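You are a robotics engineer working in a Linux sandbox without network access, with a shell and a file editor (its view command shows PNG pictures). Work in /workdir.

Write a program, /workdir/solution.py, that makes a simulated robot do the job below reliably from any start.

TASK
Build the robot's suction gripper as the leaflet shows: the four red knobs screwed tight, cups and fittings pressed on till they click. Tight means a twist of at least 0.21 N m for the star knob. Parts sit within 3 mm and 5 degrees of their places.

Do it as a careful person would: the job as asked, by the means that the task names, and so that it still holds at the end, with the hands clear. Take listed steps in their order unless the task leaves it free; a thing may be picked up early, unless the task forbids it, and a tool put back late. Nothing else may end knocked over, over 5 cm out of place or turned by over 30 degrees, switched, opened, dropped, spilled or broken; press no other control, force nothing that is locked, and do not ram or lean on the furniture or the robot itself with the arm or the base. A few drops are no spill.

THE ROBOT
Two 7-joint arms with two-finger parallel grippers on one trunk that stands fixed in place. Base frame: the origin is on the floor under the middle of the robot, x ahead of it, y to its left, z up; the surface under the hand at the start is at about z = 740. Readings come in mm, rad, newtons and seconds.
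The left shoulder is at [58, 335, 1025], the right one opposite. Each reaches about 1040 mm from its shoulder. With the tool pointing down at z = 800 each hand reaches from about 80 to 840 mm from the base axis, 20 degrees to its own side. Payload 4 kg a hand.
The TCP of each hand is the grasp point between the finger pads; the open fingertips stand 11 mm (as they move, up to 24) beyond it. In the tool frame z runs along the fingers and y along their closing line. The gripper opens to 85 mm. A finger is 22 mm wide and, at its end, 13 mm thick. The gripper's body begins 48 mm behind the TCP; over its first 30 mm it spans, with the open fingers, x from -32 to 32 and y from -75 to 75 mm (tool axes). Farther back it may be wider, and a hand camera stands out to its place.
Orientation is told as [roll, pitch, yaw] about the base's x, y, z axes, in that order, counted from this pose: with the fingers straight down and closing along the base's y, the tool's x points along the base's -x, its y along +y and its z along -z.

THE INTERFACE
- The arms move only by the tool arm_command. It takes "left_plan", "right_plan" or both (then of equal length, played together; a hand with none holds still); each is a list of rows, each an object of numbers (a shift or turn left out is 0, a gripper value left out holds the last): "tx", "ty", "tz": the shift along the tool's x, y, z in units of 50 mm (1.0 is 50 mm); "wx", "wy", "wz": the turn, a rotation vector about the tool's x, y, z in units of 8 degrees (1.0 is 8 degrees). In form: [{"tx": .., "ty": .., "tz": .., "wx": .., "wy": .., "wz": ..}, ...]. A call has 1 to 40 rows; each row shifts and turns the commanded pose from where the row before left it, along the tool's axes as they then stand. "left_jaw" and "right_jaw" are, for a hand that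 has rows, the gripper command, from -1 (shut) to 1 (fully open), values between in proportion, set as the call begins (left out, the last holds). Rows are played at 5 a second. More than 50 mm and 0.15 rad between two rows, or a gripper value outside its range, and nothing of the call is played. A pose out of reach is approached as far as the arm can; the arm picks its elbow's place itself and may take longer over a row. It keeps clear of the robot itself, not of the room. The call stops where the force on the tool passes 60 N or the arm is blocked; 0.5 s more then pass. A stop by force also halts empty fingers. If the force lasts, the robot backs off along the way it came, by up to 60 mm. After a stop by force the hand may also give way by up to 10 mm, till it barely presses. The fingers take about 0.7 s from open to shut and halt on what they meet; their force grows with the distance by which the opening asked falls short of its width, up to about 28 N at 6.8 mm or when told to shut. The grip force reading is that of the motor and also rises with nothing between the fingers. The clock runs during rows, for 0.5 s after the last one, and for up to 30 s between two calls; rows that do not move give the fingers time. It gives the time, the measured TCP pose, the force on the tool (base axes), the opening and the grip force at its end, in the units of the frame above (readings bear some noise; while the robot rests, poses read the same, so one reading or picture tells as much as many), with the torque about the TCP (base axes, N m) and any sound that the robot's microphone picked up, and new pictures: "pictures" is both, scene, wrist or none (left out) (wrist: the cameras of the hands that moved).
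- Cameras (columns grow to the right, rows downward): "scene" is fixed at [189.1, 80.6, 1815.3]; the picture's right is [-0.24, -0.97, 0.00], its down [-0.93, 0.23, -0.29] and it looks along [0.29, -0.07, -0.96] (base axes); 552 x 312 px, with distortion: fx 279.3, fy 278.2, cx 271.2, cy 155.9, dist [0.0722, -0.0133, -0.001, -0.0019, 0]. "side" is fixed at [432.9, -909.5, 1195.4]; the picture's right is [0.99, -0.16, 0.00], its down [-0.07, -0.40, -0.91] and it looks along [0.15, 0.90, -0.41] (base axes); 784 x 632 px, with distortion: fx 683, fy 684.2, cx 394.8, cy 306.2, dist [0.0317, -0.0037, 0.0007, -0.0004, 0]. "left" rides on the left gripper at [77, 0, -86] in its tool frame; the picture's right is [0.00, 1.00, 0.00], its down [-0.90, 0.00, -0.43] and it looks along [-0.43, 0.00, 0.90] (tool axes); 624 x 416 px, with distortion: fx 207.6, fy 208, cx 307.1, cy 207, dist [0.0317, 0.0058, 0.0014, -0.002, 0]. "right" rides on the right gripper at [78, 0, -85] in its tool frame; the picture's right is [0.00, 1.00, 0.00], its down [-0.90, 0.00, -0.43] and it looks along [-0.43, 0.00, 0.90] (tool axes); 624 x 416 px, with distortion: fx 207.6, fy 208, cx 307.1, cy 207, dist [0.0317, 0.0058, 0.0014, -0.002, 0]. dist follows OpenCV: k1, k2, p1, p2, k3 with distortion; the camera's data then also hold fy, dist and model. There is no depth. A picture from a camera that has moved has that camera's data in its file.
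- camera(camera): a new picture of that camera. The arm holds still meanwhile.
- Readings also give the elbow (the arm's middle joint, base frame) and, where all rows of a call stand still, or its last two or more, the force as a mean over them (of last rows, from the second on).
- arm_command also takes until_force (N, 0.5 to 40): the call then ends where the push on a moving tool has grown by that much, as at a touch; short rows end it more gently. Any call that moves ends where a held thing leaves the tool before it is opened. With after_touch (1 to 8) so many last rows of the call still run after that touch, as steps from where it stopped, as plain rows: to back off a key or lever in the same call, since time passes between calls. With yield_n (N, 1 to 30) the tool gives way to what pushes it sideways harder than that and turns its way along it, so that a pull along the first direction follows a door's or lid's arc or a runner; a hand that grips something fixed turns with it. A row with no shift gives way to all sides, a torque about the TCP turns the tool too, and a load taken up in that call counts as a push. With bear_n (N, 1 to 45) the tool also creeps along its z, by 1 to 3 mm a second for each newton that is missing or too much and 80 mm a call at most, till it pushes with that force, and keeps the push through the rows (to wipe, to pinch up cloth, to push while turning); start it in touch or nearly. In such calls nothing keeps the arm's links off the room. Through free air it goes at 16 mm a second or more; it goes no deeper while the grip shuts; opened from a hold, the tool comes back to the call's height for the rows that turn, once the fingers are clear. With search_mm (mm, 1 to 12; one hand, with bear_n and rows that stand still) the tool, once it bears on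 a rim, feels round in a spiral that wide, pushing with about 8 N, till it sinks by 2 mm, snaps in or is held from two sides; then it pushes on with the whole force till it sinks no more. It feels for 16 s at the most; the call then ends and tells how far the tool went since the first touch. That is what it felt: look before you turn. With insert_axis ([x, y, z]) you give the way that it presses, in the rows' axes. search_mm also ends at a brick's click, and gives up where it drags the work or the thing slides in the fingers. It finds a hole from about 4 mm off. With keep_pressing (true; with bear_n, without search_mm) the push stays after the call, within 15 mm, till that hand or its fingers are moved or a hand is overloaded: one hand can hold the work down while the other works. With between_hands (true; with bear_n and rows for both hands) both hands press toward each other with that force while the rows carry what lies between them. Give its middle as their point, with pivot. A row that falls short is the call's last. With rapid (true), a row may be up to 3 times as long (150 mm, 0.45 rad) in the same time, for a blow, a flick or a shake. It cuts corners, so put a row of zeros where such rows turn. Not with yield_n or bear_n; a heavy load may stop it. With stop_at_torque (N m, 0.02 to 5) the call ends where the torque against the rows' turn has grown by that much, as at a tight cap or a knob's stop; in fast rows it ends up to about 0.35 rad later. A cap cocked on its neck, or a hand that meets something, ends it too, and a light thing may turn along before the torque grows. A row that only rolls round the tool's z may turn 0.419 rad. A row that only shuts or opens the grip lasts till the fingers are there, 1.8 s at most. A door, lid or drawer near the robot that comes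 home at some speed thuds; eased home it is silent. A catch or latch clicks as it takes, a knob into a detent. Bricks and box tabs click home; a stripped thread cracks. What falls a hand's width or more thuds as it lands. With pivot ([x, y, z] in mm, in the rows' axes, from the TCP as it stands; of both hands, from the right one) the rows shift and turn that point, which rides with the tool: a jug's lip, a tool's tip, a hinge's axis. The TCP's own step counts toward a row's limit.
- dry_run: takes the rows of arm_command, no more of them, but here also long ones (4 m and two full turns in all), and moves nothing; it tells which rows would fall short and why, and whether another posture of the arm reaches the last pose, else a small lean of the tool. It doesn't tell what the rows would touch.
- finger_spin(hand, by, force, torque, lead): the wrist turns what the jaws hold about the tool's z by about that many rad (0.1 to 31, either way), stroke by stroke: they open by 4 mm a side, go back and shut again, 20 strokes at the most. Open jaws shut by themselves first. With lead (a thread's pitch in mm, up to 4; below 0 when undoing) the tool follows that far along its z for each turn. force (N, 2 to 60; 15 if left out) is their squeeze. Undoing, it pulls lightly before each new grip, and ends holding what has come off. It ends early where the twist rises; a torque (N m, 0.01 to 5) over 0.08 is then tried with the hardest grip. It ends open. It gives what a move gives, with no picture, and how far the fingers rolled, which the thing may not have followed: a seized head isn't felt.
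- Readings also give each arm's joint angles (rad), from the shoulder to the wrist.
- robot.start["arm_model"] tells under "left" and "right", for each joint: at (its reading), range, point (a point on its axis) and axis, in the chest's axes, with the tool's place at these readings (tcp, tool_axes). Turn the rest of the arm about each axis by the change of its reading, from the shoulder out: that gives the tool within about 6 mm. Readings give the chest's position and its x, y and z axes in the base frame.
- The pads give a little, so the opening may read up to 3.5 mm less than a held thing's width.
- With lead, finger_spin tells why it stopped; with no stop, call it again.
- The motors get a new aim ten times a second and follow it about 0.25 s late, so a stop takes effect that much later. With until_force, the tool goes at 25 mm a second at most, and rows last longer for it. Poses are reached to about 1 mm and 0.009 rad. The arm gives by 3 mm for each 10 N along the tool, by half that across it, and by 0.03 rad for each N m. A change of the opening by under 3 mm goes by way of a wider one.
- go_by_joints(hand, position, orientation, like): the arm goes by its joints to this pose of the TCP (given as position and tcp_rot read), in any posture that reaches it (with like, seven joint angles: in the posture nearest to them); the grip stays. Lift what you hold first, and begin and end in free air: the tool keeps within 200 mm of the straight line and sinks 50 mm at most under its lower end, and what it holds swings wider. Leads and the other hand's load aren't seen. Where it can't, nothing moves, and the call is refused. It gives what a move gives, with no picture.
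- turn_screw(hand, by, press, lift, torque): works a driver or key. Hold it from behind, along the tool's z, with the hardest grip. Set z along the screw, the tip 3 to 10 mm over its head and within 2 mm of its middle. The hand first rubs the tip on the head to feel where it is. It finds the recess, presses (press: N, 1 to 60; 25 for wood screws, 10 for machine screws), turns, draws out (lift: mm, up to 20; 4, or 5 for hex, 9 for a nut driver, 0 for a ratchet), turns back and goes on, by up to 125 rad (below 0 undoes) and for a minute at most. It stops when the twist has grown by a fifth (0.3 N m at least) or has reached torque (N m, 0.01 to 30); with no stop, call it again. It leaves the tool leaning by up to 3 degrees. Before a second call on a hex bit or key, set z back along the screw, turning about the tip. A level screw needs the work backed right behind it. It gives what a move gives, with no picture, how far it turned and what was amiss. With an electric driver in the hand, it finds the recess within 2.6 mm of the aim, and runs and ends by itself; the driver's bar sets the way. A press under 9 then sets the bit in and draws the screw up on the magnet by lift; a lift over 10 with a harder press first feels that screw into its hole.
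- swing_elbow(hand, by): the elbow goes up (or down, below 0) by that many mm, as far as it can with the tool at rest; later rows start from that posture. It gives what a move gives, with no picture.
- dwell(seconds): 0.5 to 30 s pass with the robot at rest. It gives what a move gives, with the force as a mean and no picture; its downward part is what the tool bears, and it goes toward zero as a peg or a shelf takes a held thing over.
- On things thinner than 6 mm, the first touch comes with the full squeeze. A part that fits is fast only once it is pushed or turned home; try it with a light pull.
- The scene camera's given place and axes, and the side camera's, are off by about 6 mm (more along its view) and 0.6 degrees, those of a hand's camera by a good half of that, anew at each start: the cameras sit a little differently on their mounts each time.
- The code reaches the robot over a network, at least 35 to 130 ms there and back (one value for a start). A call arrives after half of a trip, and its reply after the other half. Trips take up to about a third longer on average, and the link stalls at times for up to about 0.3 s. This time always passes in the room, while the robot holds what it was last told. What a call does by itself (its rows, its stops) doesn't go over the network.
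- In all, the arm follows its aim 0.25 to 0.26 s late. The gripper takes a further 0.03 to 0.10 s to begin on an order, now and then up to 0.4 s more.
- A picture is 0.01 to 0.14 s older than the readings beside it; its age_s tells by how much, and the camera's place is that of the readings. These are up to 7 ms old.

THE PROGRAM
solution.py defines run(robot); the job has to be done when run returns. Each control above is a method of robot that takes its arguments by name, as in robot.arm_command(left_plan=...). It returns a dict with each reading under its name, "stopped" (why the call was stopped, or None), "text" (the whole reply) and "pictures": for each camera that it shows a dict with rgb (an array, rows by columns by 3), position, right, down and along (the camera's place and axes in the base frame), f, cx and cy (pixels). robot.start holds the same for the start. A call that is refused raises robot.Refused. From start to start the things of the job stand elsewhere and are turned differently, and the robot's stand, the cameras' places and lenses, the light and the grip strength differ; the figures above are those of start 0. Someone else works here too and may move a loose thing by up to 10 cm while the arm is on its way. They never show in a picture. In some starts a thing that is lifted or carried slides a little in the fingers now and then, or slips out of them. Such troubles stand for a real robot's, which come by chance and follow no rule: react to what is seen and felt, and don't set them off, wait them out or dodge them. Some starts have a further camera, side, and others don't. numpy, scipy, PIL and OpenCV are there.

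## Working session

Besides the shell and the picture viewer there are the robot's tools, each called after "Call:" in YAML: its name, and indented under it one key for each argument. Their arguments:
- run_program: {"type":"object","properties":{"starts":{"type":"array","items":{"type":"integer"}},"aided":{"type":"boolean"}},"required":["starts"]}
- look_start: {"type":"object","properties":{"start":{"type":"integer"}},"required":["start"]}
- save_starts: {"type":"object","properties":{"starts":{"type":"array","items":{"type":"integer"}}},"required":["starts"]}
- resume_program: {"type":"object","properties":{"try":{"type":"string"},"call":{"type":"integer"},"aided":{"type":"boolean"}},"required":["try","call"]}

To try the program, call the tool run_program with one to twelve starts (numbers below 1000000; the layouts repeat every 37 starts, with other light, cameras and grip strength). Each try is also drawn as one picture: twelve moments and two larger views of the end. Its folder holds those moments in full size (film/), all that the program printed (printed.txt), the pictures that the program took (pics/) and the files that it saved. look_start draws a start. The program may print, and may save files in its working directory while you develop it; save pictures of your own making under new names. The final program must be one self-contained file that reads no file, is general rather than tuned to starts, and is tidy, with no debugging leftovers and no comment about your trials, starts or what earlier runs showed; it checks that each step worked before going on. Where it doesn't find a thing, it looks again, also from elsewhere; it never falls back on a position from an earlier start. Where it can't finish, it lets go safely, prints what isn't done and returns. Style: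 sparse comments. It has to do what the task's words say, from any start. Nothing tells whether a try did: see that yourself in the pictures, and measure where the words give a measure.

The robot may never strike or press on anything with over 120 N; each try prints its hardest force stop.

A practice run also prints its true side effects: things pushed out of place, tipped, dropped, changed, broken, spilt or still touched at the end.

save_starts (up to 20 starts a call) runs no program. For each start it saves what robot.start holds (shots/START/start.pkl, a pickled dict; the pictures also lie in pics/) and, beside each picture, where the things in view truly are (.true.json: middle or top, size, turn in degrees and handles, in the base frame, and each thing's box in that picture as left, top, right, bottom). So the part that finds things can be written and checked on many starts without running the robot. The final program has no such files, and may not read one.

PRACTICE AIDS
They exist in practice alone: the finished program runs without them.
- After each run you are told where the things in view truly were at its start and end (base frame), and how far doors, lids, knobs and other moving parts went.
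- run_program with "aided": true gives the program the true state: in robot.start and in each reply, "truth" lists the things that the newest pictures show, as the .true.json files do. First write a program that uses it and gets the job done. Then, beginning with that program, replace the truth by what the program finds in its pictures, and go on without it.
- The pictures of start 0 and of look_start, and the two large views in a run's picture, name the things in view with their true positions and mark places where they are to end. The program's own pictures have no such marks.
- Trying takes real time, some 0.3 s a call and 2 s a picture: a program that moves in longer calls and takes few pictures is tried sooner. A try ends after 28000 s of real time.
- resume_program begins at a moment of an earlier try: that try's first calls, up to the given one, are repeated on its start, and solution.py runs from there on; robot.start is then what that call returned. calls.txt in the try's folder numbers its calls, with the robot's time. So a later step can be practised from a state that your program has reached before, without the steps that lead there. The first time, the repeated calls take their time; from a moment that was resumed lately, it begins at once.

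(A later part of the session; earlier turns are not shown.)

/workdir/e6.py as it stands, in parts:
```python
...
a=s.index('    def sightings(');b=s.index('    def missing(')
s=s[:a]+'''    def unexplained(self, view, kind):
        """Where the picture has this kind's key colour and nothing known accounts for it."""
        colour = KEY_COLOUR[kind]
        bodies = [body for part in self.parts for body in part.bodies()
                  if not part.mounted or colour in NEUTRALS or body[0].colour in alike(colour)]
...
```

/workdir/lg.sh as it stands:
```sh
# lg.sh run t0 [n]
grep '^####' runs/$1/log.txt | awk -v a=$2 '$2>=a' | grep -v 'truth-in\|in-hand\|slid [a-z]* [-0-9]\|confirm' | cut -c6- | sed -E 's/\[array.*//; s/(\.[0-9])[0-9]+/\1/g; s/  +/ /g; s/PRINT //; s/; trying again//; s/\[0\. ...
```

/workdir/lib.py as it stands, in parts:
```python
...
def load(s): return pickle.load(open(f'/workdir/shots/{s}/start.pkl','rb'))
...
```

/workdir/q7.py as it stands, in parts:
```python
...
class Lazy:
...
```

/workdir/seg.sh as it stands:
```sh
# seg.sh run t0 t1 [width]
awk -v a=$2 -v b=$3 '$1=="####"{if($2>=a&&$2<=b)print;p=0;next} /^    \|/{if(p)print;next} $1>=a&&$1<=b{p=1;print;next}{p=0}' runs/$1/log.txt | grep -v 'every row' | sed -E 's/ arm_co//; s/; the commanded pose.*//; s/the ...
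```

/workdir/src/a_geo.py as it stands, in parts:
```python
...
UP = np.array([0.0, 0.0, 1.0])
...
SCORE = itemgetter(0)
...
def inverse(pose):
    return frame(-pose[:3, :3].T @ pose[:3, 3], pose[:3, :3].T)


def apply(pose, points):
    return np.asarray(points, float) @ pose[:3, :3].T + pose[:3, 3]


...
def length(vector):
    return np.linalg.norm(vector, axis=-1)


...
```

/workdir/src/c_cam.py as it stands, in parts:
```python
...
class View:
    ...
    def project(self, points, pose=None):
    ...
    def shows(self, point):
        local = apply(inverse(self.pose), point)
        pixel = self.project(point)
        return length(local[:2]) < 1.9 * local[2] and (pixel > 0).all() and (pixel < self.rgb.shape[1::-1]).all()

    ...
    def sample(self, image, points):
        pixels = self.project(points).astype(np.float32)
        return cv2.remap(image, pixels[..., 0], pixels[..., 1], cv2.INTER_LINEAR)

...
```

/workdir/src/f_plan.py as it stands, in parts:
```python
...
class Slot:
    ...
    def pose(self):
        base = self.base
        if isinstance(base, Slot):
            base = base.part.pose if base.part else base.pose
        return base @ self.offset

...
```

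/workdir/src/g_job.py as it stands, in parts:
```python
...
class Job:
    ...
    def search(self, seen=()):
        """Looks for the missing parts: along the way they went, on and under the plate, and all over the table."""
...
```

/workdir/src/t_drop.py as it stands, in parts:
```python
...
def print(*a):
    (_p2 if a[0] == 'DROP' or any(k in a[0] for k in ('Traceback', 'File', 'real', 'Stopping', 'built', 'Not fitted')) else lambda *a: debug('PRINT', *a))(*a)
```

```bash
cd /workdir; sed -n 1,300p src/g_job.py
```

```text
# ---------------------------------------------------------------- the job

def another_first(choices, part):
    first = part.failures // 2 % len(choices)
    return choices[first:] + choices[:first]


class Job:
    def __init__(self, robot):
        self.link = Link(robot)
        self.both = [Arm(self.link, name) for name in ("left", "right")]
        self.random = np.random.default_rng(0)
        self.arms, self.slots, self.views = [], [], []
        self.world = self.held = self.as_gripped = None
        self.doubts = 0

    def open_slots(self):
        return [slot for slot in self.slots if not slot.part]

    # ------------------------------------------------------------ moving

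    def park(self, arm):
        if not arm.parked:
            if self.world:
                self.go(arm, arm.rest_pose(), alone=False)
            else:
                self.fly(arm, arm.rest_pose())
            arm.unwind()
            arm.parked = True

    def fly(self, arm, *goals):
        """Moves high above the table, for as long as it is not known what stands there."""
        up = at_height(arm.aim, max(arm.aim[2, 3], TABLE + 300))
        self.follow(arm, [arm.within_reach(pose) for pose in (up, *goals)], opening=85)

    def make_way_for(self, arm):
        self.park(self.both[self.both[0] is arm])

    def route(self, arm, goal, then=()):
        """A clear way to the goal from which the arm can also go on through further poses, or None."""
        self.make_way_for(arm)
        return self.own_route(arm, goal, then)

    def own_route(self, arm, goal, then=()):
        if self.held:
            balls, bodies = loaded_hand(self.held.part.kind, self.held.hold, self.held.width), self.world.bodies(self.held.part)
        else:
            balls, bodies = hand_balls(arm.opening), self.world.bodies()
        for way in itertools.islice(routes(arm, goal, balls, bodies, self.world.hub), 7):
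            if arm.can_follow(way + list(then)):
                return way
        return None

    def follow(self, arm, way, opening=None):
        arrived = arm.move(*way, opening=opening)
        self.check_grip()
        if not arrived:
            raise Trouble("the arm was stopped on its way")

    def go(self, arm, goal, then=(), alone=True):
        way = self.route(arm, goal, then) if alone else self.own_route(arm, goal)
        if way is None:
            raise Trouble("there is no clear way for the arm")
        self.follow(arm, way)

    # ------------------------------------------------------------ looking

    def find_hub(self):
        views = [View(picture) for name, picture in self.link.state["pictures"].items() if name != "side"]
        for arm in self.both:
            self.park(arm)
        for attempt in range(3):
            hub = spot_plate(views)
            self.arms = [arm for arm in self.both if hub is not None
                         and arm.spare_reach(frame(hub[:3, 3] + UP * 130, TOOL_DOWN)) > -25]
            circled = [view for arm in self.arms for view in self.circle(arm, hub[:3, 3], attempt * 0.2)]
            hub = calibrate(hub, circled) if circled else None
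            if hub is not None:
                return face_filter_side(hub, circled), circled
            for arm, y in itertools.product(self.both, (120, 380)):
                views.append(self.look_down(arm, np.array([450 + 60 * attempt, arm.side * y, TABLE + 330]), 0))
        raise Trouble("the hub was not found")

    def circle(self, arm, centre, phase):
        self.make_way_for(arm)
        self.fly(arm)
        for twist, z in ((0, 300), (-2.3, 200), (-0.8, 150), (0.8, 200), (2.3, 150)):
            yaw = arm.easy_yaw(centre) + arm.side * twist * (1 - phase)
            arm.move(arm.within_reach(frame(centre + UP * z - heading(yaw) * (z - 190) * 0.6, tool_axes(yaw))), opening=85)
            yield arm.look()

    def look_down(self, arm, spot, twist):
        self.make_way_for(arm)
        self.fly(arm, frame(spot, tool_axes(arm.easy_yaw(spot) + twist)))
        return arm.look()

    def survey(self):
        hub, views = self.find_hub()
        for side, y in itertools.product((-1, 1), (60, 270, 480)):
            arm, spot = max(self.arms, key=lambda arm: arm.side * side), apply(hub, (80, side * y, 305))
            twist = wrap(bearing(hub[:3, 1] * side) - arm.easy_yaw(spot))
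            views.append(self.look_down(arm, spot, np.clip(twist, -2.3, 2.3)))
        self.world, self.slots = World(hub, views), leaflet_steps(hub)
        for view in views:
            view.arm.lens = self.world.prepare(view)
        self.world.discover(views[::-1], views)
        self.views = views
        self.search(views)

    def look(self, arm):
        view = self.world.prepare(arm.look())
        if not self.held:
            self.world.revise(view)
        return view

    def look_at(self, points, weights=None, earlier=None):
        weights = np.ones(len(points)) if weights is None else weights
        choices = [choice for arm in self.arms for choice in viewpoints(arm, points, weights, self.world, self.random, earlier)]
        for _, arm, pose in sorted(choices, key=lambda choice: -choice[0] * (0.85 if choice[1].parked else 1)):
            way = self.route(arm, pose)
            if way:
                self.follow(arm, way)
                if arm.opening < 80:
                    arm.set_jaws(85)
                self.views = self.views[-23:] + [self.look(arm)]
                return self.views[-1]
        raise Trouble("there is no place to look from")

    def search(self, seen=()):
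        """Looks for the missing parts: along the way they went, on and under the plate, and all over the table."""
        world = self.world
        x, y = np.mgrid[TABLE_NEAR + 20:TABLE_FAR:22, -TABLE_SIDE + 20:TABLE_SIDE:22].reshape(2, -1)
        grid, out = np.stack([x, y, 0 * x + 16], 1), np.maximum(abs(x), abs(y))
        points = apply(world.hub, np.vstack([grid[out > 62], grid[out < PLATE_HALF] + UP * PLATE_TOP]))
        out = abs(world.local(points)[:, :2]).max(1)
        weights = np.where(out < 105, 10.0 if seen else 3.0, 0.3)
        if seen:
            weights[points[:, 2] > PLATE_LEVEL] = 0.3
        for kind in set(world.missing()) & set(world.trails):
            weights += 30 * np.exp(-length((points[:, None] - world.trails[kind])[..., :2]).min(1) / 45)
        weights *= world.on_table(points)
        fresh = seen
        for _ in range(20):
            if not world.missing():
                break
            for view in fresh:
                weights *= 1 - 0.85 * visibility(view.arm, view.tool[None], points, world.hub)[0] * in_sight(view.pose[:3, 3], points, world)
            fresh = [self.look_at(points, weights)]
            world.discover(fresh, self.views, spills=not seen)

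    def examine(self, part):
        """Settles from two sides how a part lies."""
        points = apply(part.pose, SKINS[part.kind][::5])
        first = self.look_at(points)
        views = [first, self.look_at(points, earlier=first.pose[:3, 3])]
        if part in self.world.parts:
            self.world.settle(part, views)

    # ------------------------------------------------------------ gripping

    def check_grip(self):
        held = self.held
        if held and held.arm.opening < held.width - 6:
            self.held = None
            held.arm.set_jaws(held.opening)
            self.world.forget(held.part, held.arm.pose[:3, 3])
            raise Trouble(f"the {held.part.kind} slipped out of the fingers")

    def choose(self, plans, further=lambda plan: []):
        """Takes the hand to the first of the plans that the arm can carry out."""
        for plan in plans:
            tool = grip_pose(plan.part, plan.hold, plan.skew)
            out = shifted(tool, plan.way_out)
            way = self.route(plan.arm, tool @ frame(-UP * APPROACH), [tool, out, shifted(out, UP * 25)] + further(plan))
            if way:
                self.follow(plan.arm, way)
                return plan
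        raise Trouble("the arm cannot take any of the planned grips")

    def pick(self, plan):
        arm, part, world = plan.arm, plan.part, self.world
        expected, self.views = part.pose, []
        arm.set_jaws(plan.opening)
        view = self.look(arm)
        if part in world.parts:
            world.confirm(view, part)
        if part.kind not in OBLONG:  # its spin about its own axis does not matter
            part.pose = frame(part.pose[:3, 3], turn(np.cross(expected[:3, 2], part.pose[:3, 2])) @ expected[:3, :3])
        if part not in world.parts or not part.examined or length(apply(part.pose - expected, SKINS[part.kind])).max() > 7 + 3 * part.daring:
            part.examined &= part.upright
            raise Trouble(f"the {part.kind} is not as it was")
        tool = grip_pose(part, plan.hold, plan.skew)
        arm.move(shifted(tool, -50 * tool[:3, 2]))
        if not arm.move(tool, step=10, until_force=6) or abs(arm.set_jaws(0) - plan.width + 0.5) > 3.5:
            arm.set_jaws(plan.opening)
            arm.shift(-55 * tool[:3, 2])
            part.sureness, part.examined = 0, False
            raise Trouble(f"the {part.kind} was not gripped")
        pose, closing = arm.pose @ inverse(plan.hold), arm.pose[:3, 1]
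        miss = part.middle - apply(pose, MIDDLES[part.kind])
        part.pose = shifted(pose, (miss - closing * (miss @ closing)) * ([0, 0, 1] if plan.skew else 1))
        self.held = plan
        view = self.look(arm)
        window = world.window(view, part, 8)
        _, pose = refine([window], part.pose, np.array([[*np.cross(closing, UP), 0, 0, 0]]), step=1.5, finest=0.05)
        match, _, pixels = window.judge(pose)
        debug("in-hand", part.kind, "match %.2f" % match, (pose[:3, 3] - part.pose[:3, 3]) @ arm.pose[:3, :3], "miss", miss @ arm.pose[:3, :3])
        if match > 0.8 and pixels > 150 and length(pose[:3, 3] - part.pose[:3, 3]) < 5:
            part.pose = pose
        self.held = plan._replace(hold=inverse(part.pose) @ arm.pose)
        self.as_gripped = Part(part.kind, part.pose), view, world.masks(view, part.middle, part)("red" if part.kind == "knob" else "blue")
        for way in [UP * 2.5, plan.way_out] * int(plan.way_out.any()) + [UP * 20]:
            clear = arm.shift(way, 8)
            self.check_grip()
            if not clear:
                raise Trouble(f"the {part.kind} caught on something")

    def check_hold(self):
        """Compares a picture of the held part with how it was gripped."""
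        held = self.held
        view = self.look(held.arm)
        self.check_grip()
        return not slid(*self.as_gripped, view)

    def release(self):
        held, self.held = self.held, None
        held.arm.set_jaws(held.opening)
        held.arm.shift(-30 * held.arm.aim[:3, 2], 8)
        held.arm.move(shifted(held.arm.aim, -25 * held.arm.aim[:3, 2]))

    def set_down(self, slot=None, avoid=()):
        held = self.held
        arm, part = held.arm, held.part
        for place in itertools.islice(free_places(self.world, self.slots, self.arms, held, slot, avoid), 8):
            way = self.route(arm, shifted(place @ held.hold, UP * 25), [place @ held.hold])
            if way:
                break
        else:
            raise Trouble(f"there is no place to set the {part.kind} down")
        self.follow(arm, way)
        certain = self.check_hold() and part.upright and not part.failures
        if arm.move(shifted(place @ held.hold, UP * 12), step=5, until_force=3):
            arm.shift(-UP * 20, 3, step=3)
        self.check_grip()
        part.pose = resting(part.kind, place[:3, :3], *apply(arm.pose @ inverse(self.held.hold), MIDDLES[part.kind])[:2])
        part.sureness, part.examined = 0, certain
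        self.release()
        self.look(arm)

    # ------------------------------------------------------------ making room

    def forecast(self):
        """Goes through the open slots in thought; gives the plans for the first and the parts that will be hard to get at."""
        waiting = self.world.loose()
        built, first, blocked = self.world.bodies(*waiting), None, []
        for slot in self.open_slots():
            parts = sorted((part for part in waiting if part.kind == slot.kind),
                           key=lambda part: length(part.middle - slot.pose[:3, 3]) + 200 * part.failures)
            plans = []
            for part in parts:
                plans = direct_plans(part, slot, self.arms, built + [b for other in waiting if other is not part for b in other.bodies()])
                if plans:
                    break
            if parts:
                waiting.remove(plans[0].part if plans else parts[0])
                blocked += [(parts[0], slot)] * (not plans)
            first = plans if first is None else first
            built = built + slot.bodies()
        return first, blocked

    def rescue(self, part, slot, behind=()):
        """Moves a part, or else one that is in its way, to where it is easier to get at."""
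        world = self.world
        if part.sureness < 0.3:
            self.look_at(apply(part.pose, SKINS[part.kind][::5]))
            if part not in world.parts:
                return
        booms = [boom for boom in world.loose("boom") if boom is not part and boom.upright]
        plans = loose_plans(part, self.arms, world.bodies(part))
        covered = abs(world.local(part.middle)[:2]).max() < PLATE_HALF + (12 if plans else 45) and part.level == TABLE
        if covered and (not plans or plans[0].cost > 6.5 or part.failures % 2):
            strokes = rake_strokes(part, booms, self.arms, world.hub, world.bodies)
            if strokes:
                return self.rake(part, another_first(strokes, part))
        if plans:
            self.pick(self.choose(another_first(plans, part)))
            return self.set_down(slot, behind)
        near = sorted((other for other in world.loose() if other not in (part, *behind)), key=lambda other: length(other.middle - part.middle))
        for count in range(1, min(len(near), 6) * (len(behind) < 2)):
            def without(*parts):
                return world.bodies(*parts, *near[:count])
            if loose_plans(part, self.arms, without(part)) or covered and rake_strokes(part, booms, self.arms, world.hub, without):
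                return self.rescue(near[count - 1], None, (*behind, part))
        part.examined = False
        raise Trouble(f"the {part.kind} cannot be got at")

    def rake(self, part, strokes):
        plan = self.choose([stroke.plan for stroke in strokes], lambda plan: next(list(s.poses) for s in strokes if s.plan is plan))
```

```bash
cd /workdir; sed -n 301,580p src/g_job.py
```

```text
        self.pick(plan)
        arm = plan.arm
        first, start, last = next(stroke.poses for stroke in strokes if stroke.plan is plan) @ inverse(plan.hold) @ self.held.hold
        self.go(arm, shifted(first, UP * 20))
        if not self.check_hold():
            raise Trouble("the boom slid in the fingers")
        arm.move(first)
        entered = arm.move(start, step=10, until_force=5)
        if entered:
            arm.move(last, step=3, until_force=8)
            way = arm.aim[:3, 3] - start[:3, 3]
            part.pose, part.examined = shifted(part.pose, way * max(1 - 3 / (length(way) + 1e-9), 0)), False
            arm.move(start, step=10, until_force=6)
        part.sureness = 0
        arm.move(first, step=10, until_force=6)
        self.check_grip()
        arm.shift(UP * 20)
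        self.set_down(self.open_slots()[0], [part])
        if not entered:
            raise Trouble(f"the boom did not get behind the {part.kind}")

    # ------------------------------------------------------------ fitting

    def mount(self, slot, plans):
        def over(plan, hold):
            return shifted(plan.place @ hold, UP * (slot.entry + 18))

        plans = sorted(plans, key=lambda plan: plan.cost + 0.8 * plan.arm.parked)
        plan = self.choose(another_first(plans[:8], plans[0].part), lambda plan: [over(plan, plan.hold), plan.place @ plan.hold])
        self.pick(plan)
        arm, part = plan.arm, plan.part
        self.go(arm, over(plan, self.held.hold))
        if not self.check_hold() and part.failures % 3 < 2:
            raise Trouble(f"the {part.kind} slid in the fingers")
        seat, errors = plan.place @ self.held.hold, []
        for height in (9, 6, 3):
            arm.move(shifted(seat, UP * (slot.entry + height)), step=5, until_force=5)
            errors.append(arm.pose[:3, 3] - arm.aim[:3, 3])
        aim = shifted(seat, -np.mean(errors, 0))
        fit = {"boom": self.lay_boom, "knob": self.screw_knob, "silencer": self.push_on}.get(part.kind, self.press_on)
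        try:
            fit(arm, slot, seat, aim)
        except Trouble:
            if self.held:
                arm.shift(UP * (seat[2, 3] + slot.entry + 18 - arm.aim[2, 3]), 10)
            raise
        part.pose, part.mounted, slot.part = shifted(slot.pose, -UP * 6 * (part.kind == "knob")), True, part
        self.release()
        self.check_fitted(slot, self.look(arm))

    def check_fitted(self, slot, view=None):
        part = slot.part
        for attempt in range(view is None, 3):
            view = self.look_at(apply(part.pose, SKINS[part.kind][::5]) + UP * 10) if attempt else view
            match, share, _ = self.world.window(view, part).judge(part.pose)
            debug("mounted", part.kind, "%.2f %.2f" % (match, share))
            if match > 0.5 or share < 0.2 and not attempt:
                return
        slot.part = None
        self.world.forget(part)
        raise Trouble(f"the {part.kind} did not stay in its place")

    def touch(self, arm, seat, aim, force):
        """Lowers the part onto its seat; tells how far above that it stopped."""
        arm.move(at_height(aim, arm.aim[2, 3]))
        arm.move(shifted(aim, -UP * 2.5), step=3, until_force=force)
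        self.check_grip()
        debug("touch", arm.pose[:3, 3] - seat[:3, 3], arm.read("contact_force"))
        return arm.pose[2, 3] - seat[2, 3]

    def lay_boom(self, arm, slot, seat, aim):
        if self.touch(arm, seat, aim, 5) > 2:
            arm.bear([{}] * 5, bear_n=9, search_mm=4)
            if self.touch(arm, seat, frame((*arm.pose[:2, 3], aim[2, 3]), aim[:3, :3]), 6) > 4.5:
                raise Trouble("the boom did not go onto its stud")

    def holds_fast(self, arm):
        """Tries a light pull."""
        arm.move(at_height(arm.aim, arm.pose[2, 3]))
        before = arm.aim
        fast = not arm.shift(UP * 5, 3.5, step=1.5)
        self.check_grip()
        if fast:
            arm.move(before)
        return fast

    def press_on(self, arm, slot, seat, aim):
        snaps = self.link.snaps
        self.touch(arm, seat, aim, 5)
        for force in (16, 24, 35):
            on_pin = arm.pose[2, 3] - seat[2, 3] < slot.entry - 3
            if self.link.snaps > snaps or not on_pin and force > 16:
                break
            arm.bear([{}] * 6, **(dict(bear_n=force) if on_pin else dict(bear_n=22, search_mm=4)))
            self.check_grip()
            debug("press", arm.pose[:3, 3] - seat[:3, 3], self.link.snaps - snaps)
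        if self.link.snaps == snaps:
            raise Trouble(f"the {slot.kind} did not click")

    def feel_for_pin(self, arm, slot, seat, aim, height):
        """Tries spots round the aim until the part gets lower than this height over its seat, or else takes the lowest."""
        tried = []
        for offset in [heading(a) * r for r, n in ((0, 1), (1.4, 6), (2.6, 9)) for a in np.arange(n) * 2 * np.pi / n]:
            tried.append((self.touch(arm, seat, shifted(aim, offset), 3), offset))
            if tried[-1][0] < height:
                return offset
            arm.move(at_height(arm.aim, seat[2, 3] + slot.entry + 3))
            if len(tried) == 7 and min(tried, key=SCORE)[0] < height + 0.7:
                break
        offset = min(tried, key=SCORE)[1]
        self.touch(arm, seat, shifted(aim, offset), 7)
        return offset

    def push_on(self, arm, slot, seat, aim):
        """Lets go halfway down the pin and pushes with the fingertips: snapping on in the grip, it would pull the ejector off."""
        snaps = self.link.snaps
        offset = self.feel_for_pin(arm, slot, seat, shifted(aim, UP * 7.5), 7.5)
        if arm.pose[2, 3] - seat[2, 3] > 7.5:
            return self.press_on(arm, slot, seat, shifted(aim, offset))
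        held, self.held = self.held, None
        arm.set_jaws(held.opening)
        arm.shift(UP * 35, 8)
        if self.link.snaps == snaps and not self.push_home(arm, slot.push_pose(seat[:3, :3])):
            self.world.forget(held.part, slot.pose[:3, 3])
            raise Trouble(f"the {slot.kind} did not click")
        self.held = held

    def push_home(self, arm, home):
        """Presses on a part with the shut fingertips; tells whether it clicked."""
        snaps = self.link.snaps
        arm.move(shifted(home, UP * 12), opening=0)
        arm.set_jaws(0)
        arm.move(shifted(home, -UP * 3), step=3, until_force=4)
        debug("push", arm.pose[:3, 3] - home[:3, 3], arm.read("contact_force"), self.link.snaps - snaps)
        for force in (8, 14, 22):
            if self.link.snaps == snaps and arm.pose[2, 3] > home[2, 3] - 2:
                arm.bear([{}] * 6, bear_n=force)
                debug("push", arm.pose[:3, 3] - home[:3, 3], arm.read("contact_force"), self.link.snaps - snaps)
        arm.shift(UP * 12)
        return self.link.snaps > snaps

    def unlatched(self):
        """The slots whose parts may have popped off, those nearest to a hand first."""
        pressed = [slot for slot in self.slots if slot.part and slot.kind not in ("boom", "knob")]
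        if self.link.snaps - self.link.pops + self.doubts >= len(pressed):
            return []
        return sorted(pressed, key=lambda slot: min(length(slot.pose[:3, 3] - arm.pose[:3, 3]) for arm in self.arms))

    def press_again(self):
        """Presses on the fitted parts until all are latched; a push on the silencer can pop the ejector under it."""
        slots = sorted(self.unlatched(), key=lambda slot: slot.kind == "silencer")
        for slot in slots + [slot.base for slot in slots if slot.kind == "silencer"]:
            self.check_fitted(slot)
            homes = np.array([slot.push_pose(yaw[:3, :3] @ TOOL_DOWN) for yaw in YAWS])
            room = crowding(least_gap(homes, RISE, hand_balls(0), self.world.bodies(slot.part)))
            choices = [(cost + arm.parked, arm, home) for arm in self.arms for cost, home in zip(strain(arm, homes) + room, homes)]
            cost, arm, home = min(choices, key=SCORE)
            if np.isfinite(cost):
                self.go(arm, shifted(home, UP * 45), [home])
                arm.set_jaws(0)
                self.push_home(arm, home)
                arm.shift(UP * 35)
            if not self.unlatched():
                return
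        self.doubts += 1

    def screw_knob(self, arm, slot, seat, aim):
        offset = self.feel_for_pin(arm, slot, seat, aim, 1.1)
        stud = slot.pose[:3, 3]
        start = shifted(at_height(arm.aim, arm.pose[2, 3]), -UP)
        axis = stud + aim[:3, 3] - seat[:3, 3] + offset
        turned = [frame(axis - UP * a / (2 * np.pi), turn_z(-a)) @ shifted(start, -axis) for a in np.linspace(0, STROKE, 30)]
        arm.play(arm.rows([arm.aim] + turned))
        arm.aim = turned[-1]
        if not self.holds_fast(arm):
            raise Trouble("the knob's thread did not take")
        self.tighten(arm, slot, frame((*(stud + aim[:3, 3] - seat[:3, 3])[:2], arm.aim[2, 3]), arm.aim[:3, :3]))

    def tighten(self, arm, slot, centred):
        def roll(angle):
            return [{}] * 3 + [{"wz": np.degrees(angle / 11) / 8}] * 11

        held, self.held = self.held, None
        arm.move(centred, opening=held.opening - 2)
        for _ in range(7):
            arm.play([{"tz": 0.667 / 50}] + roll(-STROKE)[1:], held.opening - 2)
            reply = arm.play(roll(STROKE), 0, stop_at_torque=0.2)
            arm.aim = shifted(arm.aim, -UP * 0.667)
            if reply["stopped"]:
                break
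        for _ in range(4):
            reply = self.link.call("finger_spin", hand=arm.name, by=12, force=20, torque=0.29, lead=1)
            arm.aim, self.held = arm.pose, held
            if "torque asked" in (reply["stopped"] or ""):
                return
        self.held = None
        raise Trouble("the knob did not get tight")

    # ------------------------------------------------------------ the whole

    def let_go(self):
        """After trouble: puts down what is held, if need be on the spot."""
        for _ in range(2):
            try:
                self.check_grip()
                if self.held:
                    self.set_down()
            except Trouble as trouble:
                print(f"{trouble}.")
        if self.held:
            arm, part = self.held.arm, self.held.part
            arm.shift(UP * (TABLE - arm.aim[2, 3]), 3)
            self.world.forget(part, arm.pose[:3, 3])
            self.release()

    def rest(self, wanted=True):
        for arm in self.both * wanted:
            try:
                self.park(arm)
            except Trouble:
                arm.shift(-60 * arm.aim[:3, 2])
                arm.shift(UP * 60)

    def step(self, slot):
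        world = self.world
        if world.trails or not world.loose(slot.kind):
            self.search()
            world.trails.clear()
        for part in world.loose():
            if not part.examined:
                return self.examine(part)
        plans, blocked = self.forecast()
        blocked = [(part, own) for part, own in blocked if part.failures + part.moves < 7 or own is slot or part.level > TABLE]
        blocked.sort(key=lambda item: (item[0].failures + item[0].moves - 3 * (not item[0].upright or item[0].level > TABLE),
                                       -abs(world.local(item[0].middle)[:2]).max()))
        if not blocked and not plans:
            raise Trouble(f"no {slot.kind} was found")
        part = blocked[0][0] if blocked else plans[0].part
        part.moves += 1
        debug("step", slot.kind, part.kind, world.local(part.middle), "blocked", len(blocked))
        try:
            self.rescue(*blocked[0]) if blocked else self.mount(slot, plans)
        except Trouble:
            part.failures += 1
            raise

    def build(self):
        self.survey()
        steps, troubles = Counter(), Counter()
        while self.open_slots() or self.unlatched():
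            slot = (self.open_slots() + [None])[0]
            steps[slot] += 1
            if steps[slot] > 80 or troubles[slot] >= 20:
                raise Trouble("too many attempts have failed")
            try:
                self.press_again() if self.unlatched() else self.step(slot)
            except Trouble as trouble:
                print(f"{trouble}; trying again.")
                troubles[slot] += 1
                self.let_go()
                self.rest(troubles[slot] % 2 == 0)


def run(robot):
    job = Job(robot)
    try:
        job.build()
    except Trouble as trouble:
        print(f"Stopping: {trouble}.")
    job.rest()
    undone = [slot.kind for slot in job.open_slots()] if job.slots else list(COUNTS)
    if job.doubts or job.unlatched():
        print("A part was heard to pop off and was not heard to click in again.")
    print("Not fitted: " + ", ".join(undone) + "." if undone else "The gripper is built.")
```

```bash
cd /workdir; sh lg.sh 030_start177 590 24; sh seg.sh 030_start177 630 656 200
```

```text
602 touch [-0.5 -0.7 0.9] [0.9 -0.2 0.3]
606 mounted boom 0.7 0.6
606 > boom [9.1 340.9 9.4] blocked 0
612 pick boom left cost 1.5 lean 0 
632 touch [0.7 -1.9 23.7] [0.1 -0.1 1.]
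639 touch [-0.2 -1.3 1.6] [-0.2 1.9 4.6]
644 mounted boom 0.4 0.5
647 mounted boom 0.3 0.5
650 mounted boom 0.4 0.5
650 forget boom [-79.2 79.2 69.3]
650 boom did not stay in its place.
656 found boom [-107.4 85.4 41.1] 0.1
672 settle boom 1851.7 1851.7 1858.1 [-0.6 0.7 0.] [-0.6 0.8 0.] 
672 > boom [-67.6 65.9 42.5] blocked 1
696 pick boom left cost 3.3 lean 0 
730 boom did not get behind the boom.
744 settle boom 6760.9 4525.7 6850.5 [0. 0. 1.] [-0.0 -0.0 1.] 
744 > boom [-67.6 65.9 42.5] blocked 1
761 forget knob [9.4 125.5 10.]
770 pick boom left cost 2.2 lean 2 [-25.8 96.5 0.]
781 boom was not gripped.
787 found knob [9.7 125.2 10.] 0.4
810 settle boom 1110.0 1110.0 1961.8 [0.6 0.7 0.] [-0.2 -0.7 -0.6] 
834 settle knob 1944.3 1870.7 1984.3 [0. 0. 1.] [-0. -0. 1.] 
630.0 l n1 {'until_force': 5} p[321.8,87.8,858.4] r[-0.002,0.0,2.358] F[-0.4,0.3,-2.1] Tz0.02 w21.9 v69
630.8 l n1 {} p[321.1,86.8,858.5] r[-0.002,0.0,2.358] F[0.2,0.8,-1.2] Tz-0.01 w21.9 v69
631.8 l n10 {'until_force': 5} p[321.4,86.4,856.9] r[-0.002,0.002,2.358] F[0.1,-0.1,1.0] Tz0.03 w21.9 v69
    | stopped in row 2 : TOUCH
#### 632 touch [ 0.7  -1.92 23.73] [ 0.1 -0.1  1. ]
636.9 l n5 {'bear_n': 9,'search_mm': 4} p[318.9,88.3,834.5] r[-0.005,0.143,2.367] F[-0.5,0.5,-0.2] Tz0.01 w21.9 v69
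    | the left tool went since the first touch: [-2.1,1.7,-21.4]
    | stopped in row 5 : it sank and bears again,or is held from two sides
638.0 l n2 {} p[320.4,87.3,836.6] r[-0.002,0.012,2.36] F[-0.7,1.4,3.6] Tz0.03 w21.9 v69
638.7 l n1 {'until_force': 6} p[320.5,87.0,834.8] r[0.002,0.009,2.362] F[-0.2,1.9,4.6] Tz0.02 w21.9 v69
#### 639 touch [-0.2  -1.32  1.63] [-0.2  1.9  4.6]
640.1 l n1 {'left_jaw': -0.15} p[320.4,87.0,834.8] r[0.002,0.009,2.363] F[0.1,1.1,0.2] Tz0.0 w36.6 v69
641.9 l n3 {'until_force': 8} p[319.0,88.7,862.3] r[-0.002,0.002,2.363] F[0.8,-0.5,0.5] Tz0.01 w36.6 v69
642.6 l n1 {} p[320.2,89.6,888.7] r[-0.002,0.002,2.363] F[0.0,0.3,0.3] Tz0.0 w36.6 v69
643.6 l n2 {'pictures': 'wrist'} p[319.9,89.6,888.2] r[-0.002,0.0,2.363] F[-0.1,-0.3,0.2] Tz-0.02 w36.6 v69
#### 644 mounted boom 0.41 0.53
645.0 l n2 {} p[274.7,78.6,890.2] r[-0.002,0.0,2.321] F[-0.1,0.0,0.0] Tz0.0 w36.6 v70
646.1 l n1 {'left_jaw': 1.0} p[275.0,78.5,890.4] r[0.0,0.0,2.321] F[-0.3,0.2,0.9] Tz-0.01 w85.0 v70
647.1 l n2 {'pictures': 'wrist'} p[275.0,78.5,890.4] r[0.0,0.0,2.321] F[-1.1,-0.1,-1.2] Tz0.01 w85.0 v70
#### 647 mounted boom 0.37 0.54
649.0 l n4 {} p[288.2,90.3,896.1] r[0.0,0.004,1.848] F[0.6,-0.7,0.2] Tz-0.02 w85.0 v71
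650.0 l n2 {'pictures': 'wrist'} p[288.0,90.2,896.1] r[0.0,0.004,1.852] F[0.3,0.4,-0.4] Tz0.04 w85.0 v71
#### 650 mounted boom 0.43 0.56
#### 650 PRINT forget boom [-79.2  79.2  69.3]
#### 650 PRINT the boom did not stay in its place; trying again.
654.7 l n16 {} p[344.0,61.1,884.4] r[0.0,0.0,-2.454] F[-0.7,-0.3,1.2] Tz-0.03 w85.0 v72
655.6 l n2 {'pictures': 'wrist'} p[344.4,61.2,884.0] r[-0.002,-0.001,-2.457] F[0.0,-0.3,0.5] Tz0.0 w85.0 v72
#### 656 PRINT found boom [-107.48   85.45   41.19] 0.13
```

```bash
cd /workdir; cat q27.py; cat q45.py; cat q7.py; cat s8.py
```

```text
# q27.py run vN vN ... : show saved views side by side with true parts overlaid
from q7 import *
r=sys.argv[1];V,w=setup(r);out=[]
for a in sys.argv[2:]:
    i=int(a[1:]) if a[0]=='v' else vat(r,float(a));v=V[i];im=cv2.resize(v.rgb[:,:,::-1],None,fx=1,fy=1)
    for p in true_parts(r,i):
        if v.shows(p.middle):
            c=v.project(p.middle);cv2.circle(im,tuple(c.astype(int)),2,(0,255,0),-1)
    cv2.putText(im,str(i),(5,20),0,.7,(0,0,255),2);out.append(im)
while len(out)%2: out.append(out[0]*0)
cv2.imwrite('v/a.png',np.vstack([np.hstack(out[k:k+2]) for k in range(0,len(out),2)]))
from q7 import *
c=[]
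for r in ['030_start170','030_start177','029_start164','030_start169','030_start173','029_start152']:
    hub=pickle.load(open(f'runs/{r}/hub.pkl','rb'))
    V=Lazy(r)
    for i in range(10,min(V.n,70)):
        v=V[i];e=apply(inverse(hub),v.pose[:3,3])
        if v.shows(hub[:3,3]) and v.opening>45:
            c.append((e[2]/length(e[:2])+length(e)/1000,r,i,e.round()))
c.sort(key=SCORE);out=[]
for _,r,i,e in c[:6]:
    print(r,i,e);hub=pickle.load(open(f'runs/{r}/hub.pkl','rb'));v=Lazy(r)[i]
    m=v.project(hub[:3,3]+UP*15).astype(int);Z=3
    im=cv2.resize((255*(v.rgb[:,:,::-1]/255.)**0.55).astype(np.uint8),None,fx=Z,fy=Z,interpolation=cv2.INTER_CUBIC)
    for s in HUB_FOOT:
        for p in v.project(apply(hub,s.corners)): cv2.circle(im,tuple(((p+.5)*Z-.5).astype(int)),1,(0,255,0),-1)
    im=np.pad(im,((400,400),(400,400),(0,0)));x,y=m*Z+400
    out.append(im[y-170:y+170,x-260:x+260])
cv2.imwrite('v/a.png',np.vstack([np.hstack(out[k:k+2]) for k in (0,2,4)]))
from p1 import *
def kindof(n): return next((k for k in COUNTS if k in n),None)
class Lazy:
    def __init__(s,r):
        s.r=r;s.m=pickle.load(open(f'runs/{r}/mounts.pkl','rb'));s.arms={};s.n=len(glob.glob(f'runs/{r}/v[0-9]*.pkl'));s.w=None
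    def __len__(s): return s.n
    def __getitem__(s,i):
        if isinstance(i,slice): return [s[k] for k in range(s.n)[i]]
        if i>=s.n: raise IndexError
        d=pickle.load(open(f'runs/{s.r}/v{i:03d}.pkl','rb'));a=s.arms.setdefault(d['arm'],FakeArm(d,s.m[d['arm']]));a.pose=d['tool'];a.opening=d['opening']
        v=View(d['pic'],a);return s.w.prepare(v) if s.w else v
def setup(r):
    V=Lazy(r);hub=pickle.load(open(f'runs/{r}/hub.pkl','rb'));S=V[:16 if len(V.m)>1 else 11];w=World(hub,S)
    V.S=S;V.w=w;return V,w
def true_parts(r,i,old=()):
    d=pickle.load(open(f'runs/{r}/v{i:03d}.pkl','rb'));P=[]
    for t in d['truth']:
        k=kindof(t['name'])
        if k:
            p=Part(k,frame(np.array(t['centre'])-UP*SKINS[k][:,2].max()/2,turn_z(np.radians(t['yaw']))));p.mounted=t['centre'][2]>800;p.tilt=t['tilt'];P.append(p)
    return P
def vat(r,t):
    n=0
    for l in open(f'runs/{r}/log.txt'):
        f=l.split()
        if l[0].isdigit():
            if "'pictures'" in l and float(f[0])<=t+.6: n=int(f[-1][1:])
    return n
from s1 import *
import q7
def state(r,t,lay):
    V,w0=q7.setup(r);j=make(str(lay));w=j.world;w.hub=w0.hub;w.leaflet=w0.leaflet;j.slots=leaflet_steps(w.hub);i=q7.vat(r,t);P=[]
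    for k in range(i,max(i-25,0),-1):
        for p in q7.true_parts(r,k):
            if sum(q.kind==p.kind for q in P)<COUNTS[p.kind] and not any(q.kind==p.kind and length(q.middle-p.middle)<20 for q in P):
                q=Part(p.kind,p.pose,1);q.mounted=p.mounted;P.append(q)
    w.parts=P
    for s in j.slots:
        s.part=next((p for p in P if p.mounted and p.kind==s.kind and length(p.pose[:3,3]-s.pose[:3,3])<10),None)
    return j,w
if __name__=='__main__':
    j,w=state('025_start152',1119,4);b=w.loose('boom')[0];slot=next(s for s in j.slots if not s.part)
    print(len(w.parts),w.local(b.middle),np.degrees(bearing(b.pose[:3,0])),w.local(slot.pose[:3,3]))
    for y in (-549,-400,-300):
        print(y,[round(min([p.cost for p in direct_plans(Part('boom',resting('boom',turn_z(a),*apply(w.hub,(65,y,0))[:2])),slot,j.arms,w.bodies(b))]+[99]),1) for a in np.radians(np.arange(-180,180,30))])
    print([round(p.cost,1) for p in direct_plans(b,slot,j.arms,w.bodies(b))],j.forecast()[1])
    j,w=state('025_start158',1195,10);c=min(w.loose('cup'),key=lambda p:length(w.local(p.middle)[:2]-[-109,-148]))
    print(w.local(c.middle),[gaps(shifted(c.pose,UP*z),part_balls('cup'),w.bodies(c))[0].round(1) for z in range(5,100,8)])
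    j,w=state('025_start152',1119,4);b=w.loose('boom')[0];slot=next(s for s in j.slots if not s.part)
    plan=loose_plans(b,j.arms,w.bodies(b))[0];plan.arm.move(b.pose@plan.hold)
    for pl in itertools.islice(free_places(w,j.slots,j.arms,plan,slot,()),4): print(w.local(pl[:3,3]),round(np.degrees(bearing(pl[:3,0]))),[round(p.cost,1) for p in direct_plans(Part('boom',pl),slot,j.arms,w.bodies(b))])
```

```bash
cd /workdir; python q27.py 030_start177 v68 v69 v70 v71 v72 v73; sh seg.sh 030_start177 612 631 200
```

```text
612.1 l n20 {} p[417.5,332.9,840.3] r[0.004,-0.005,-1.384] F[-0.4,0.3,0.1] Tz-0.01 w36.4 v66
#### 612 pick boom left cost 1.5 lean 0 [0. 0. 0.]
612.8 l n1 {'left_jaw': -0.15} p[417.7,332.5,840.3] r[0.003,-0.004,-1.387] F[-0.1,-0.2,0.7] Tz0.01 w36.4 v66
613.8 l n2 {'pictures': 'wrist'} p[417.6,332.5,840.3] r[0.003,-0.004,-1.387] F[0.8,0.0,0.3] Tz-0.03 w36.4 v66
#### 614 confirm boom 0.92 1.00
615.1 l n1 {} p[419.6,328.2,822.0] r[-0.003,0.005,-1.386] F[0.8,-0.8,0.1] Tz0.0 w36.4 v67
617.7 l n5 {'until_force': 6} p[421.3,327.0,773.1] r[-0.002,0.005,-1.388] F[-0.2,0.1,-0.1] Tz0.01 w36.4 v67
618.7 l n1 {'left_jaw': -1.0} p[421.1,326.9,773.2] r[-0.003,0.005,-1.386] F[-0.7,0.1,1.2] Tz0.0 w21.9 v67
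619.6 l n2 {'pictures': 'wrist'} p[421.2,326.9,773.2] r[-0.003,0.005,-1.386] F[-0.3,0.3,0.6] Tz0.03 w21.9 v67
#### 620 in-hand boom match 0.94 [-0.28  0.   -0.  ] miss [ 1.92 -0.64  1.02]
621.3 l n2 {'until_force': 8} p[422.2,328.3,793.4] r[-0.002,0.004,-1.388] F[-0.4,0.0,-1.6] Tz0.01 w21.9 v68
625.9 l n20 {} p[320.3,88.4,874.8] r[-0.003,0.0,2.365] F[-0.5,-0.2,-0.5] Tz0.01 w21.9 v68
627.1 l n2 {'pictures': 'wrist'} p[320.3,88.5,875.3] r[-0.002,0.0,2.358] F[0.0,0.6,-1.3] Tz-0.02 w21.9 v68
#### 627 slid boom 5791 0.5 [16.3 16.1 20.1 17.7 25.6 20.8]
#### 627 truth-in-hand (tool axes) [-0.08  0.02 -0.37]
628.5 l n2 {'until_force': 5} p[321.6,88.8,864.6] r[-0.002,0.0,2.358] F[-0.3,-0.3,-1.5] Tz0.01 w21.9 v69
629.2 l n1 {'until_force': 5} p[322.5,89.1,862.0] r[-0.003,0.0,2.358] F[0.1,-0.3,-1.4] Tz0.03 w21.9 v69
630.0 l n1 {'until_force': 5} p[321.8,87.8,858.4] r[-0.002,0.0,2.358] F[-0.4,0.3,-2.1] Tz0.02 w21.9 v69
630.8 l n1 {} p[321.1,86.8,858.5] r[-0.002,0.0,2.358] F[0.2,0.8,-1.2] Tz-0.01 w21.9 v69
```

View /workdir/v/a.png

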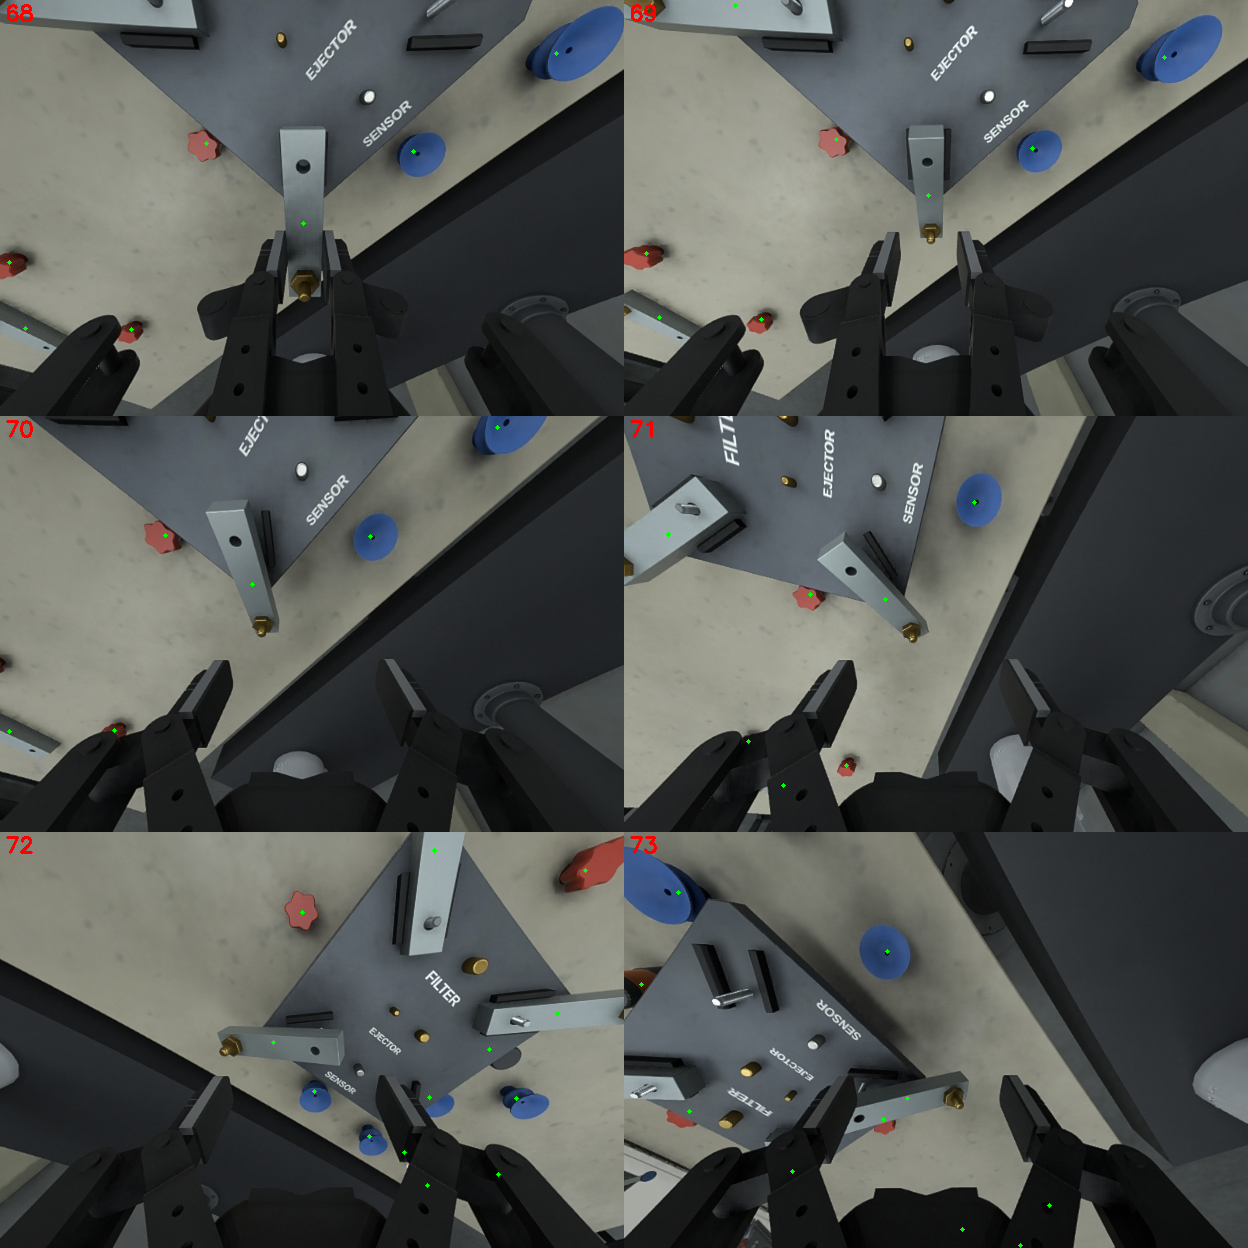

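```bash
cd /workdir; cat > q46.py <<'E'
import glob,re
import numpy as np
rows=[]
for f in sorted(glob.glob('runs/02[5-9]*/log.txt')+glob.glob('runs/030*/log.txt')):
    cur=None
    for l in open(f):
        if not l.startswith('####'):
            if cur is not None and 'search_mm' in l: cur.append('S pitch '+re.search(r' r\[[^\]]*\]',l).group(0))
            continue
        t=l.split()
        if t[2]=='step': cur=[] if t[3]=='boom' and t[4]=='boom' else None
        elif cur is not None and t[2]=='touch':
            cur.append(np.array(re.search(r'\[([^\]]*)\]',l).group(1).split(),float))
        elif cur is not None and t[2]=='mounted':
            if cur: rows.append((f.split('/')[1],t[1],cur,t[4]))
            cur=None
print(len(rows))
first=np.array([r[2][0] for r in rows])
print('first err pct',np.percentile(np.hypot(first[:,0],first[:,1]),[50,75,90,95,99]))
print('height',np.histogram(first[:,2],[-5,0,1,2,4,7,12,20,30]))
for r in rows:
    if len(r[2])>1: print(r[0],r[1],*[x if isinstance(x,str) else x.round(1) for x in r[2]],r[3])
E
python q46.py | cut -c1-150
```

```text
143
first err pct [0.59211485 0.85190951 1.14083213 1.34494625 1.84757363]
height (array([26, 86,  1,  1, 12,  0,  0, 17]), array([-5,  0,  1,  2,  4,  7, 12, 20, 30]))
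025_start150 579 [ 0.2 -0.4  4.5] S pitch  r[0.011, 0.016, -2.375] [-1.9 -0.5 -0.7] 0.75
025_start151 327 [-0.3  0.  22.8] S pitch  r[-0.023, 0.003, 2.382] [-0.9 -0.1 -0.2] 0.84
025_start153 334 [-0.4  1.5 23.4] S pitch  r[0.014, 0.019, -2.353] [ 0.2  0.2 -0.1] 0.89
025_start153 376 [-1.6  0.4 22.9] S pitch  r[0.004, -0.14, 2.354] [ 0.  -1.5  0.2] 0.69
025_start153 458 [-0.1 -0.6  5.4] S pitch  r[-0.021, 0.005, 0.787] [-0.4  1.1  0.3] 0.83
025_start155 249 [ 0.4  0.  22. ] S pitch  r[-0.009, -0.002, 0.801] [ 0.4  0.5 -0.4] 0.87
025_start155 355 [-0.5 -0.2 22.7] S pitch  r[-0.002, 0.194, 0.798] [-0.7  0.4  0.1] 0.82
025_start158 456 [ 0.7 -0.3  5.4] S pitch  r[0.007, 0.004, -0.773] [-0.1 -0.1 -0.3] 0.87
025_start159 537 [-0.2 -0.2 25.9] S pitch  r[-0.01, -0.007, 0.754] [-2.  -0.5  0.8] 0.80
029_start152 815 [ 0.6 -0.3 22.6] S pitch  r[-0.007, -0.003, 0.791] [-0.2  0.  -0.2] 0.85
029_start161 327 [ 0.2  0.1 23.2] S pitch  r[0.003, -0.002, 2.37] [-0.7  0.9  0.2] 0.84
029_start162 410 [ 1.3 -0.2 23.4] S pitch  r[0.005, -0.021, 0.8] [-0.4 -0.5 -0.1] 0.85
029_start163 410 [ 0.2 -1.   5.3] S pitch  r[0.024, -0.002, -2.354] [-0.9  0.2 -0.1] 0.84
029_start164 688 [-1.  -0.4  5.4] S pitch  r[-0.022, 0.0, 0.777] [-1.5  0.4  0.3] 0.79
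029_start165 538 [ 0.4 -0.1  4. ] S pitch  r[-0.002, -0.012, 0.778] [-0.5 -1.3 -1.1] 0.84
029_start166 409 [-0.8  0.1 22.9] S pitch  r[0.0, -0.004, 2.368] [ 0.5 -0.2  0.1] 0.87
029_start166 483 [ 0.5  1.1 23.7] S pitch  r[0.005, 0.147, -2.335] [ 0.2 -1.2  1.8] 0.44
029_start167 325 [ 0.6  0.4 22.5] S pitch  r[-0.003, 0.396, 2.356] [ 0.  -0.2  0.3] 0.88
029_start167 373 [ 0.6 -0.1  4.8] S pitch  r[0.017, 0.002, -2.38] [-1.3 -0.2  0.1] 0.85
029_start186 387 [-0.8  0.8  5.7] S pitch  r[-0.004, 0.007, -2.374] [ 0.  -0.2 -0.1] 0.89
029_start186 528 [ 0.6 -0.7  5.4] S pitch  r[0.003, -0.005, -2.356] [ 0.2 -0.3  0.2] 0.84
030_start169 714 [ 0.3 -0.2 23. ] S pitch  r[-0.004, -0.005, -2.346] [-0.3  0.2  0. ] 0.83
030_start170 744 [-0.7 -0.   6.4] S pitch  r[-0.023, -0.014, 0.785] [-1.6 -1.   2.6] 0.86
030_start172 294 [ 1.8  0.2 23.7] S pitch  r[0.002, 0.026, 0.791] [-0.2 -0.4  0.2] 0.85
030_start174 318 [ 0.2 -0.4  2.3] S pitch  r[-0.005, 0.461, 2.355] [ 37.8 -36.2  -3.8] 0.09
030_start176 500 [-0.  -0.4 23.6] S pitch  r[0.001, 0.005, 2.372] [-0.6  0.2  0. ] 0.87
030_start177 606 [-0.3  0.8 25.8] S pitch  r[0.0, -0.009, 2.32] [-0.5 -0.7  1. ] 0.79
030_start177 644 [ 0.7 -1.9 23.7] S pitch  r[-0.005, 0.143, 2.367] [-0.2 -1.3  1.6] 0.41
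030_start178 248 [ 0.8 -0.2  4.4] S pitch  r[0.023, 0.023, -0.806] [-0.1 -0.5  1.8] 0.85
030_start179 255 [-0.4  0.4  5. ] S pitch  r[-0.047, 0.204, 2.323] [-1.   0.1 -0.2] 0.85
```

```bash
cd /workdir; cat > q47.py <<'E'
from q7 import *
c=[]
for r in ['030_start170','030_start177','029_start164','030_start169','030_start173','029_start152','030_start171','030_start172','029_start165']:
    hub=pickle.load(open(f'runs/{r}/hub.pkl','rb'))
    V=Lazy(r)
    for i in range(10,min(V.n,90)):
        v=V[i];e=apply(inverse(hub),v.pose[:3,3])
        if v.opening<45: continue
        for s in ((60,0),(-60,0),(0,73),(0,-73)):
            p=np.array([*s,8.]);n=np.append(s,0)/length(np.array(s));d=e-p
            cross=p+d*(40/d[2])
            if d@n>0 and abs(cross[:2]).max()>115 and v.shows(apply(hub,p)):
                px=v.project(apply(hub,[p,p+UP]));c.append((-length(px[1]-px[0]),r,i,s))
c.sort(key=SCORE);out=[]
for g,r,i,s in c[:4]:
    print(r,i,s,round(g,2));hub=pickle.load(open(f'runs/{r}/hub.pkl','rb'));v=Lazy(r)[i]
    n=np.append(s,0)/length(np.array(s));t=np.cross(UP,n)
    z,u=np.mgrid[30:-15:-0.125,-90:90:0.25]
    im=v.sample(v.rgb,apply(hub,np.append(s,0)+u[...,None]*t+z[...,None]*UP))
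    im=(255*(im[:,:,::-1]/255.)**0.5).astype(np.uint8).copy()
    for h in (0,4,8,12,16):
        y=int((30-h)*8);cv2.line(im,(0,y),(40,y),(0,255,0));cv2.line(im,(350,y),(370,y),(0,255,0));cv2.putText(im,str(h),(42,y+4),0,.4,(0,255,0))
    out.append(im)
cv2.imwrite('v/a.png',np.vstack([np.hstack(out[:2]),np.hstack(out[2:])]))
E
python q47.py
```

```text
030_start177 80 (0, 73) -1.87
030_start171 44 (0, -73) -1.71
029_start164 52 (0, 73) -1.68
030_start177 56 (60, 0) -1.65
```

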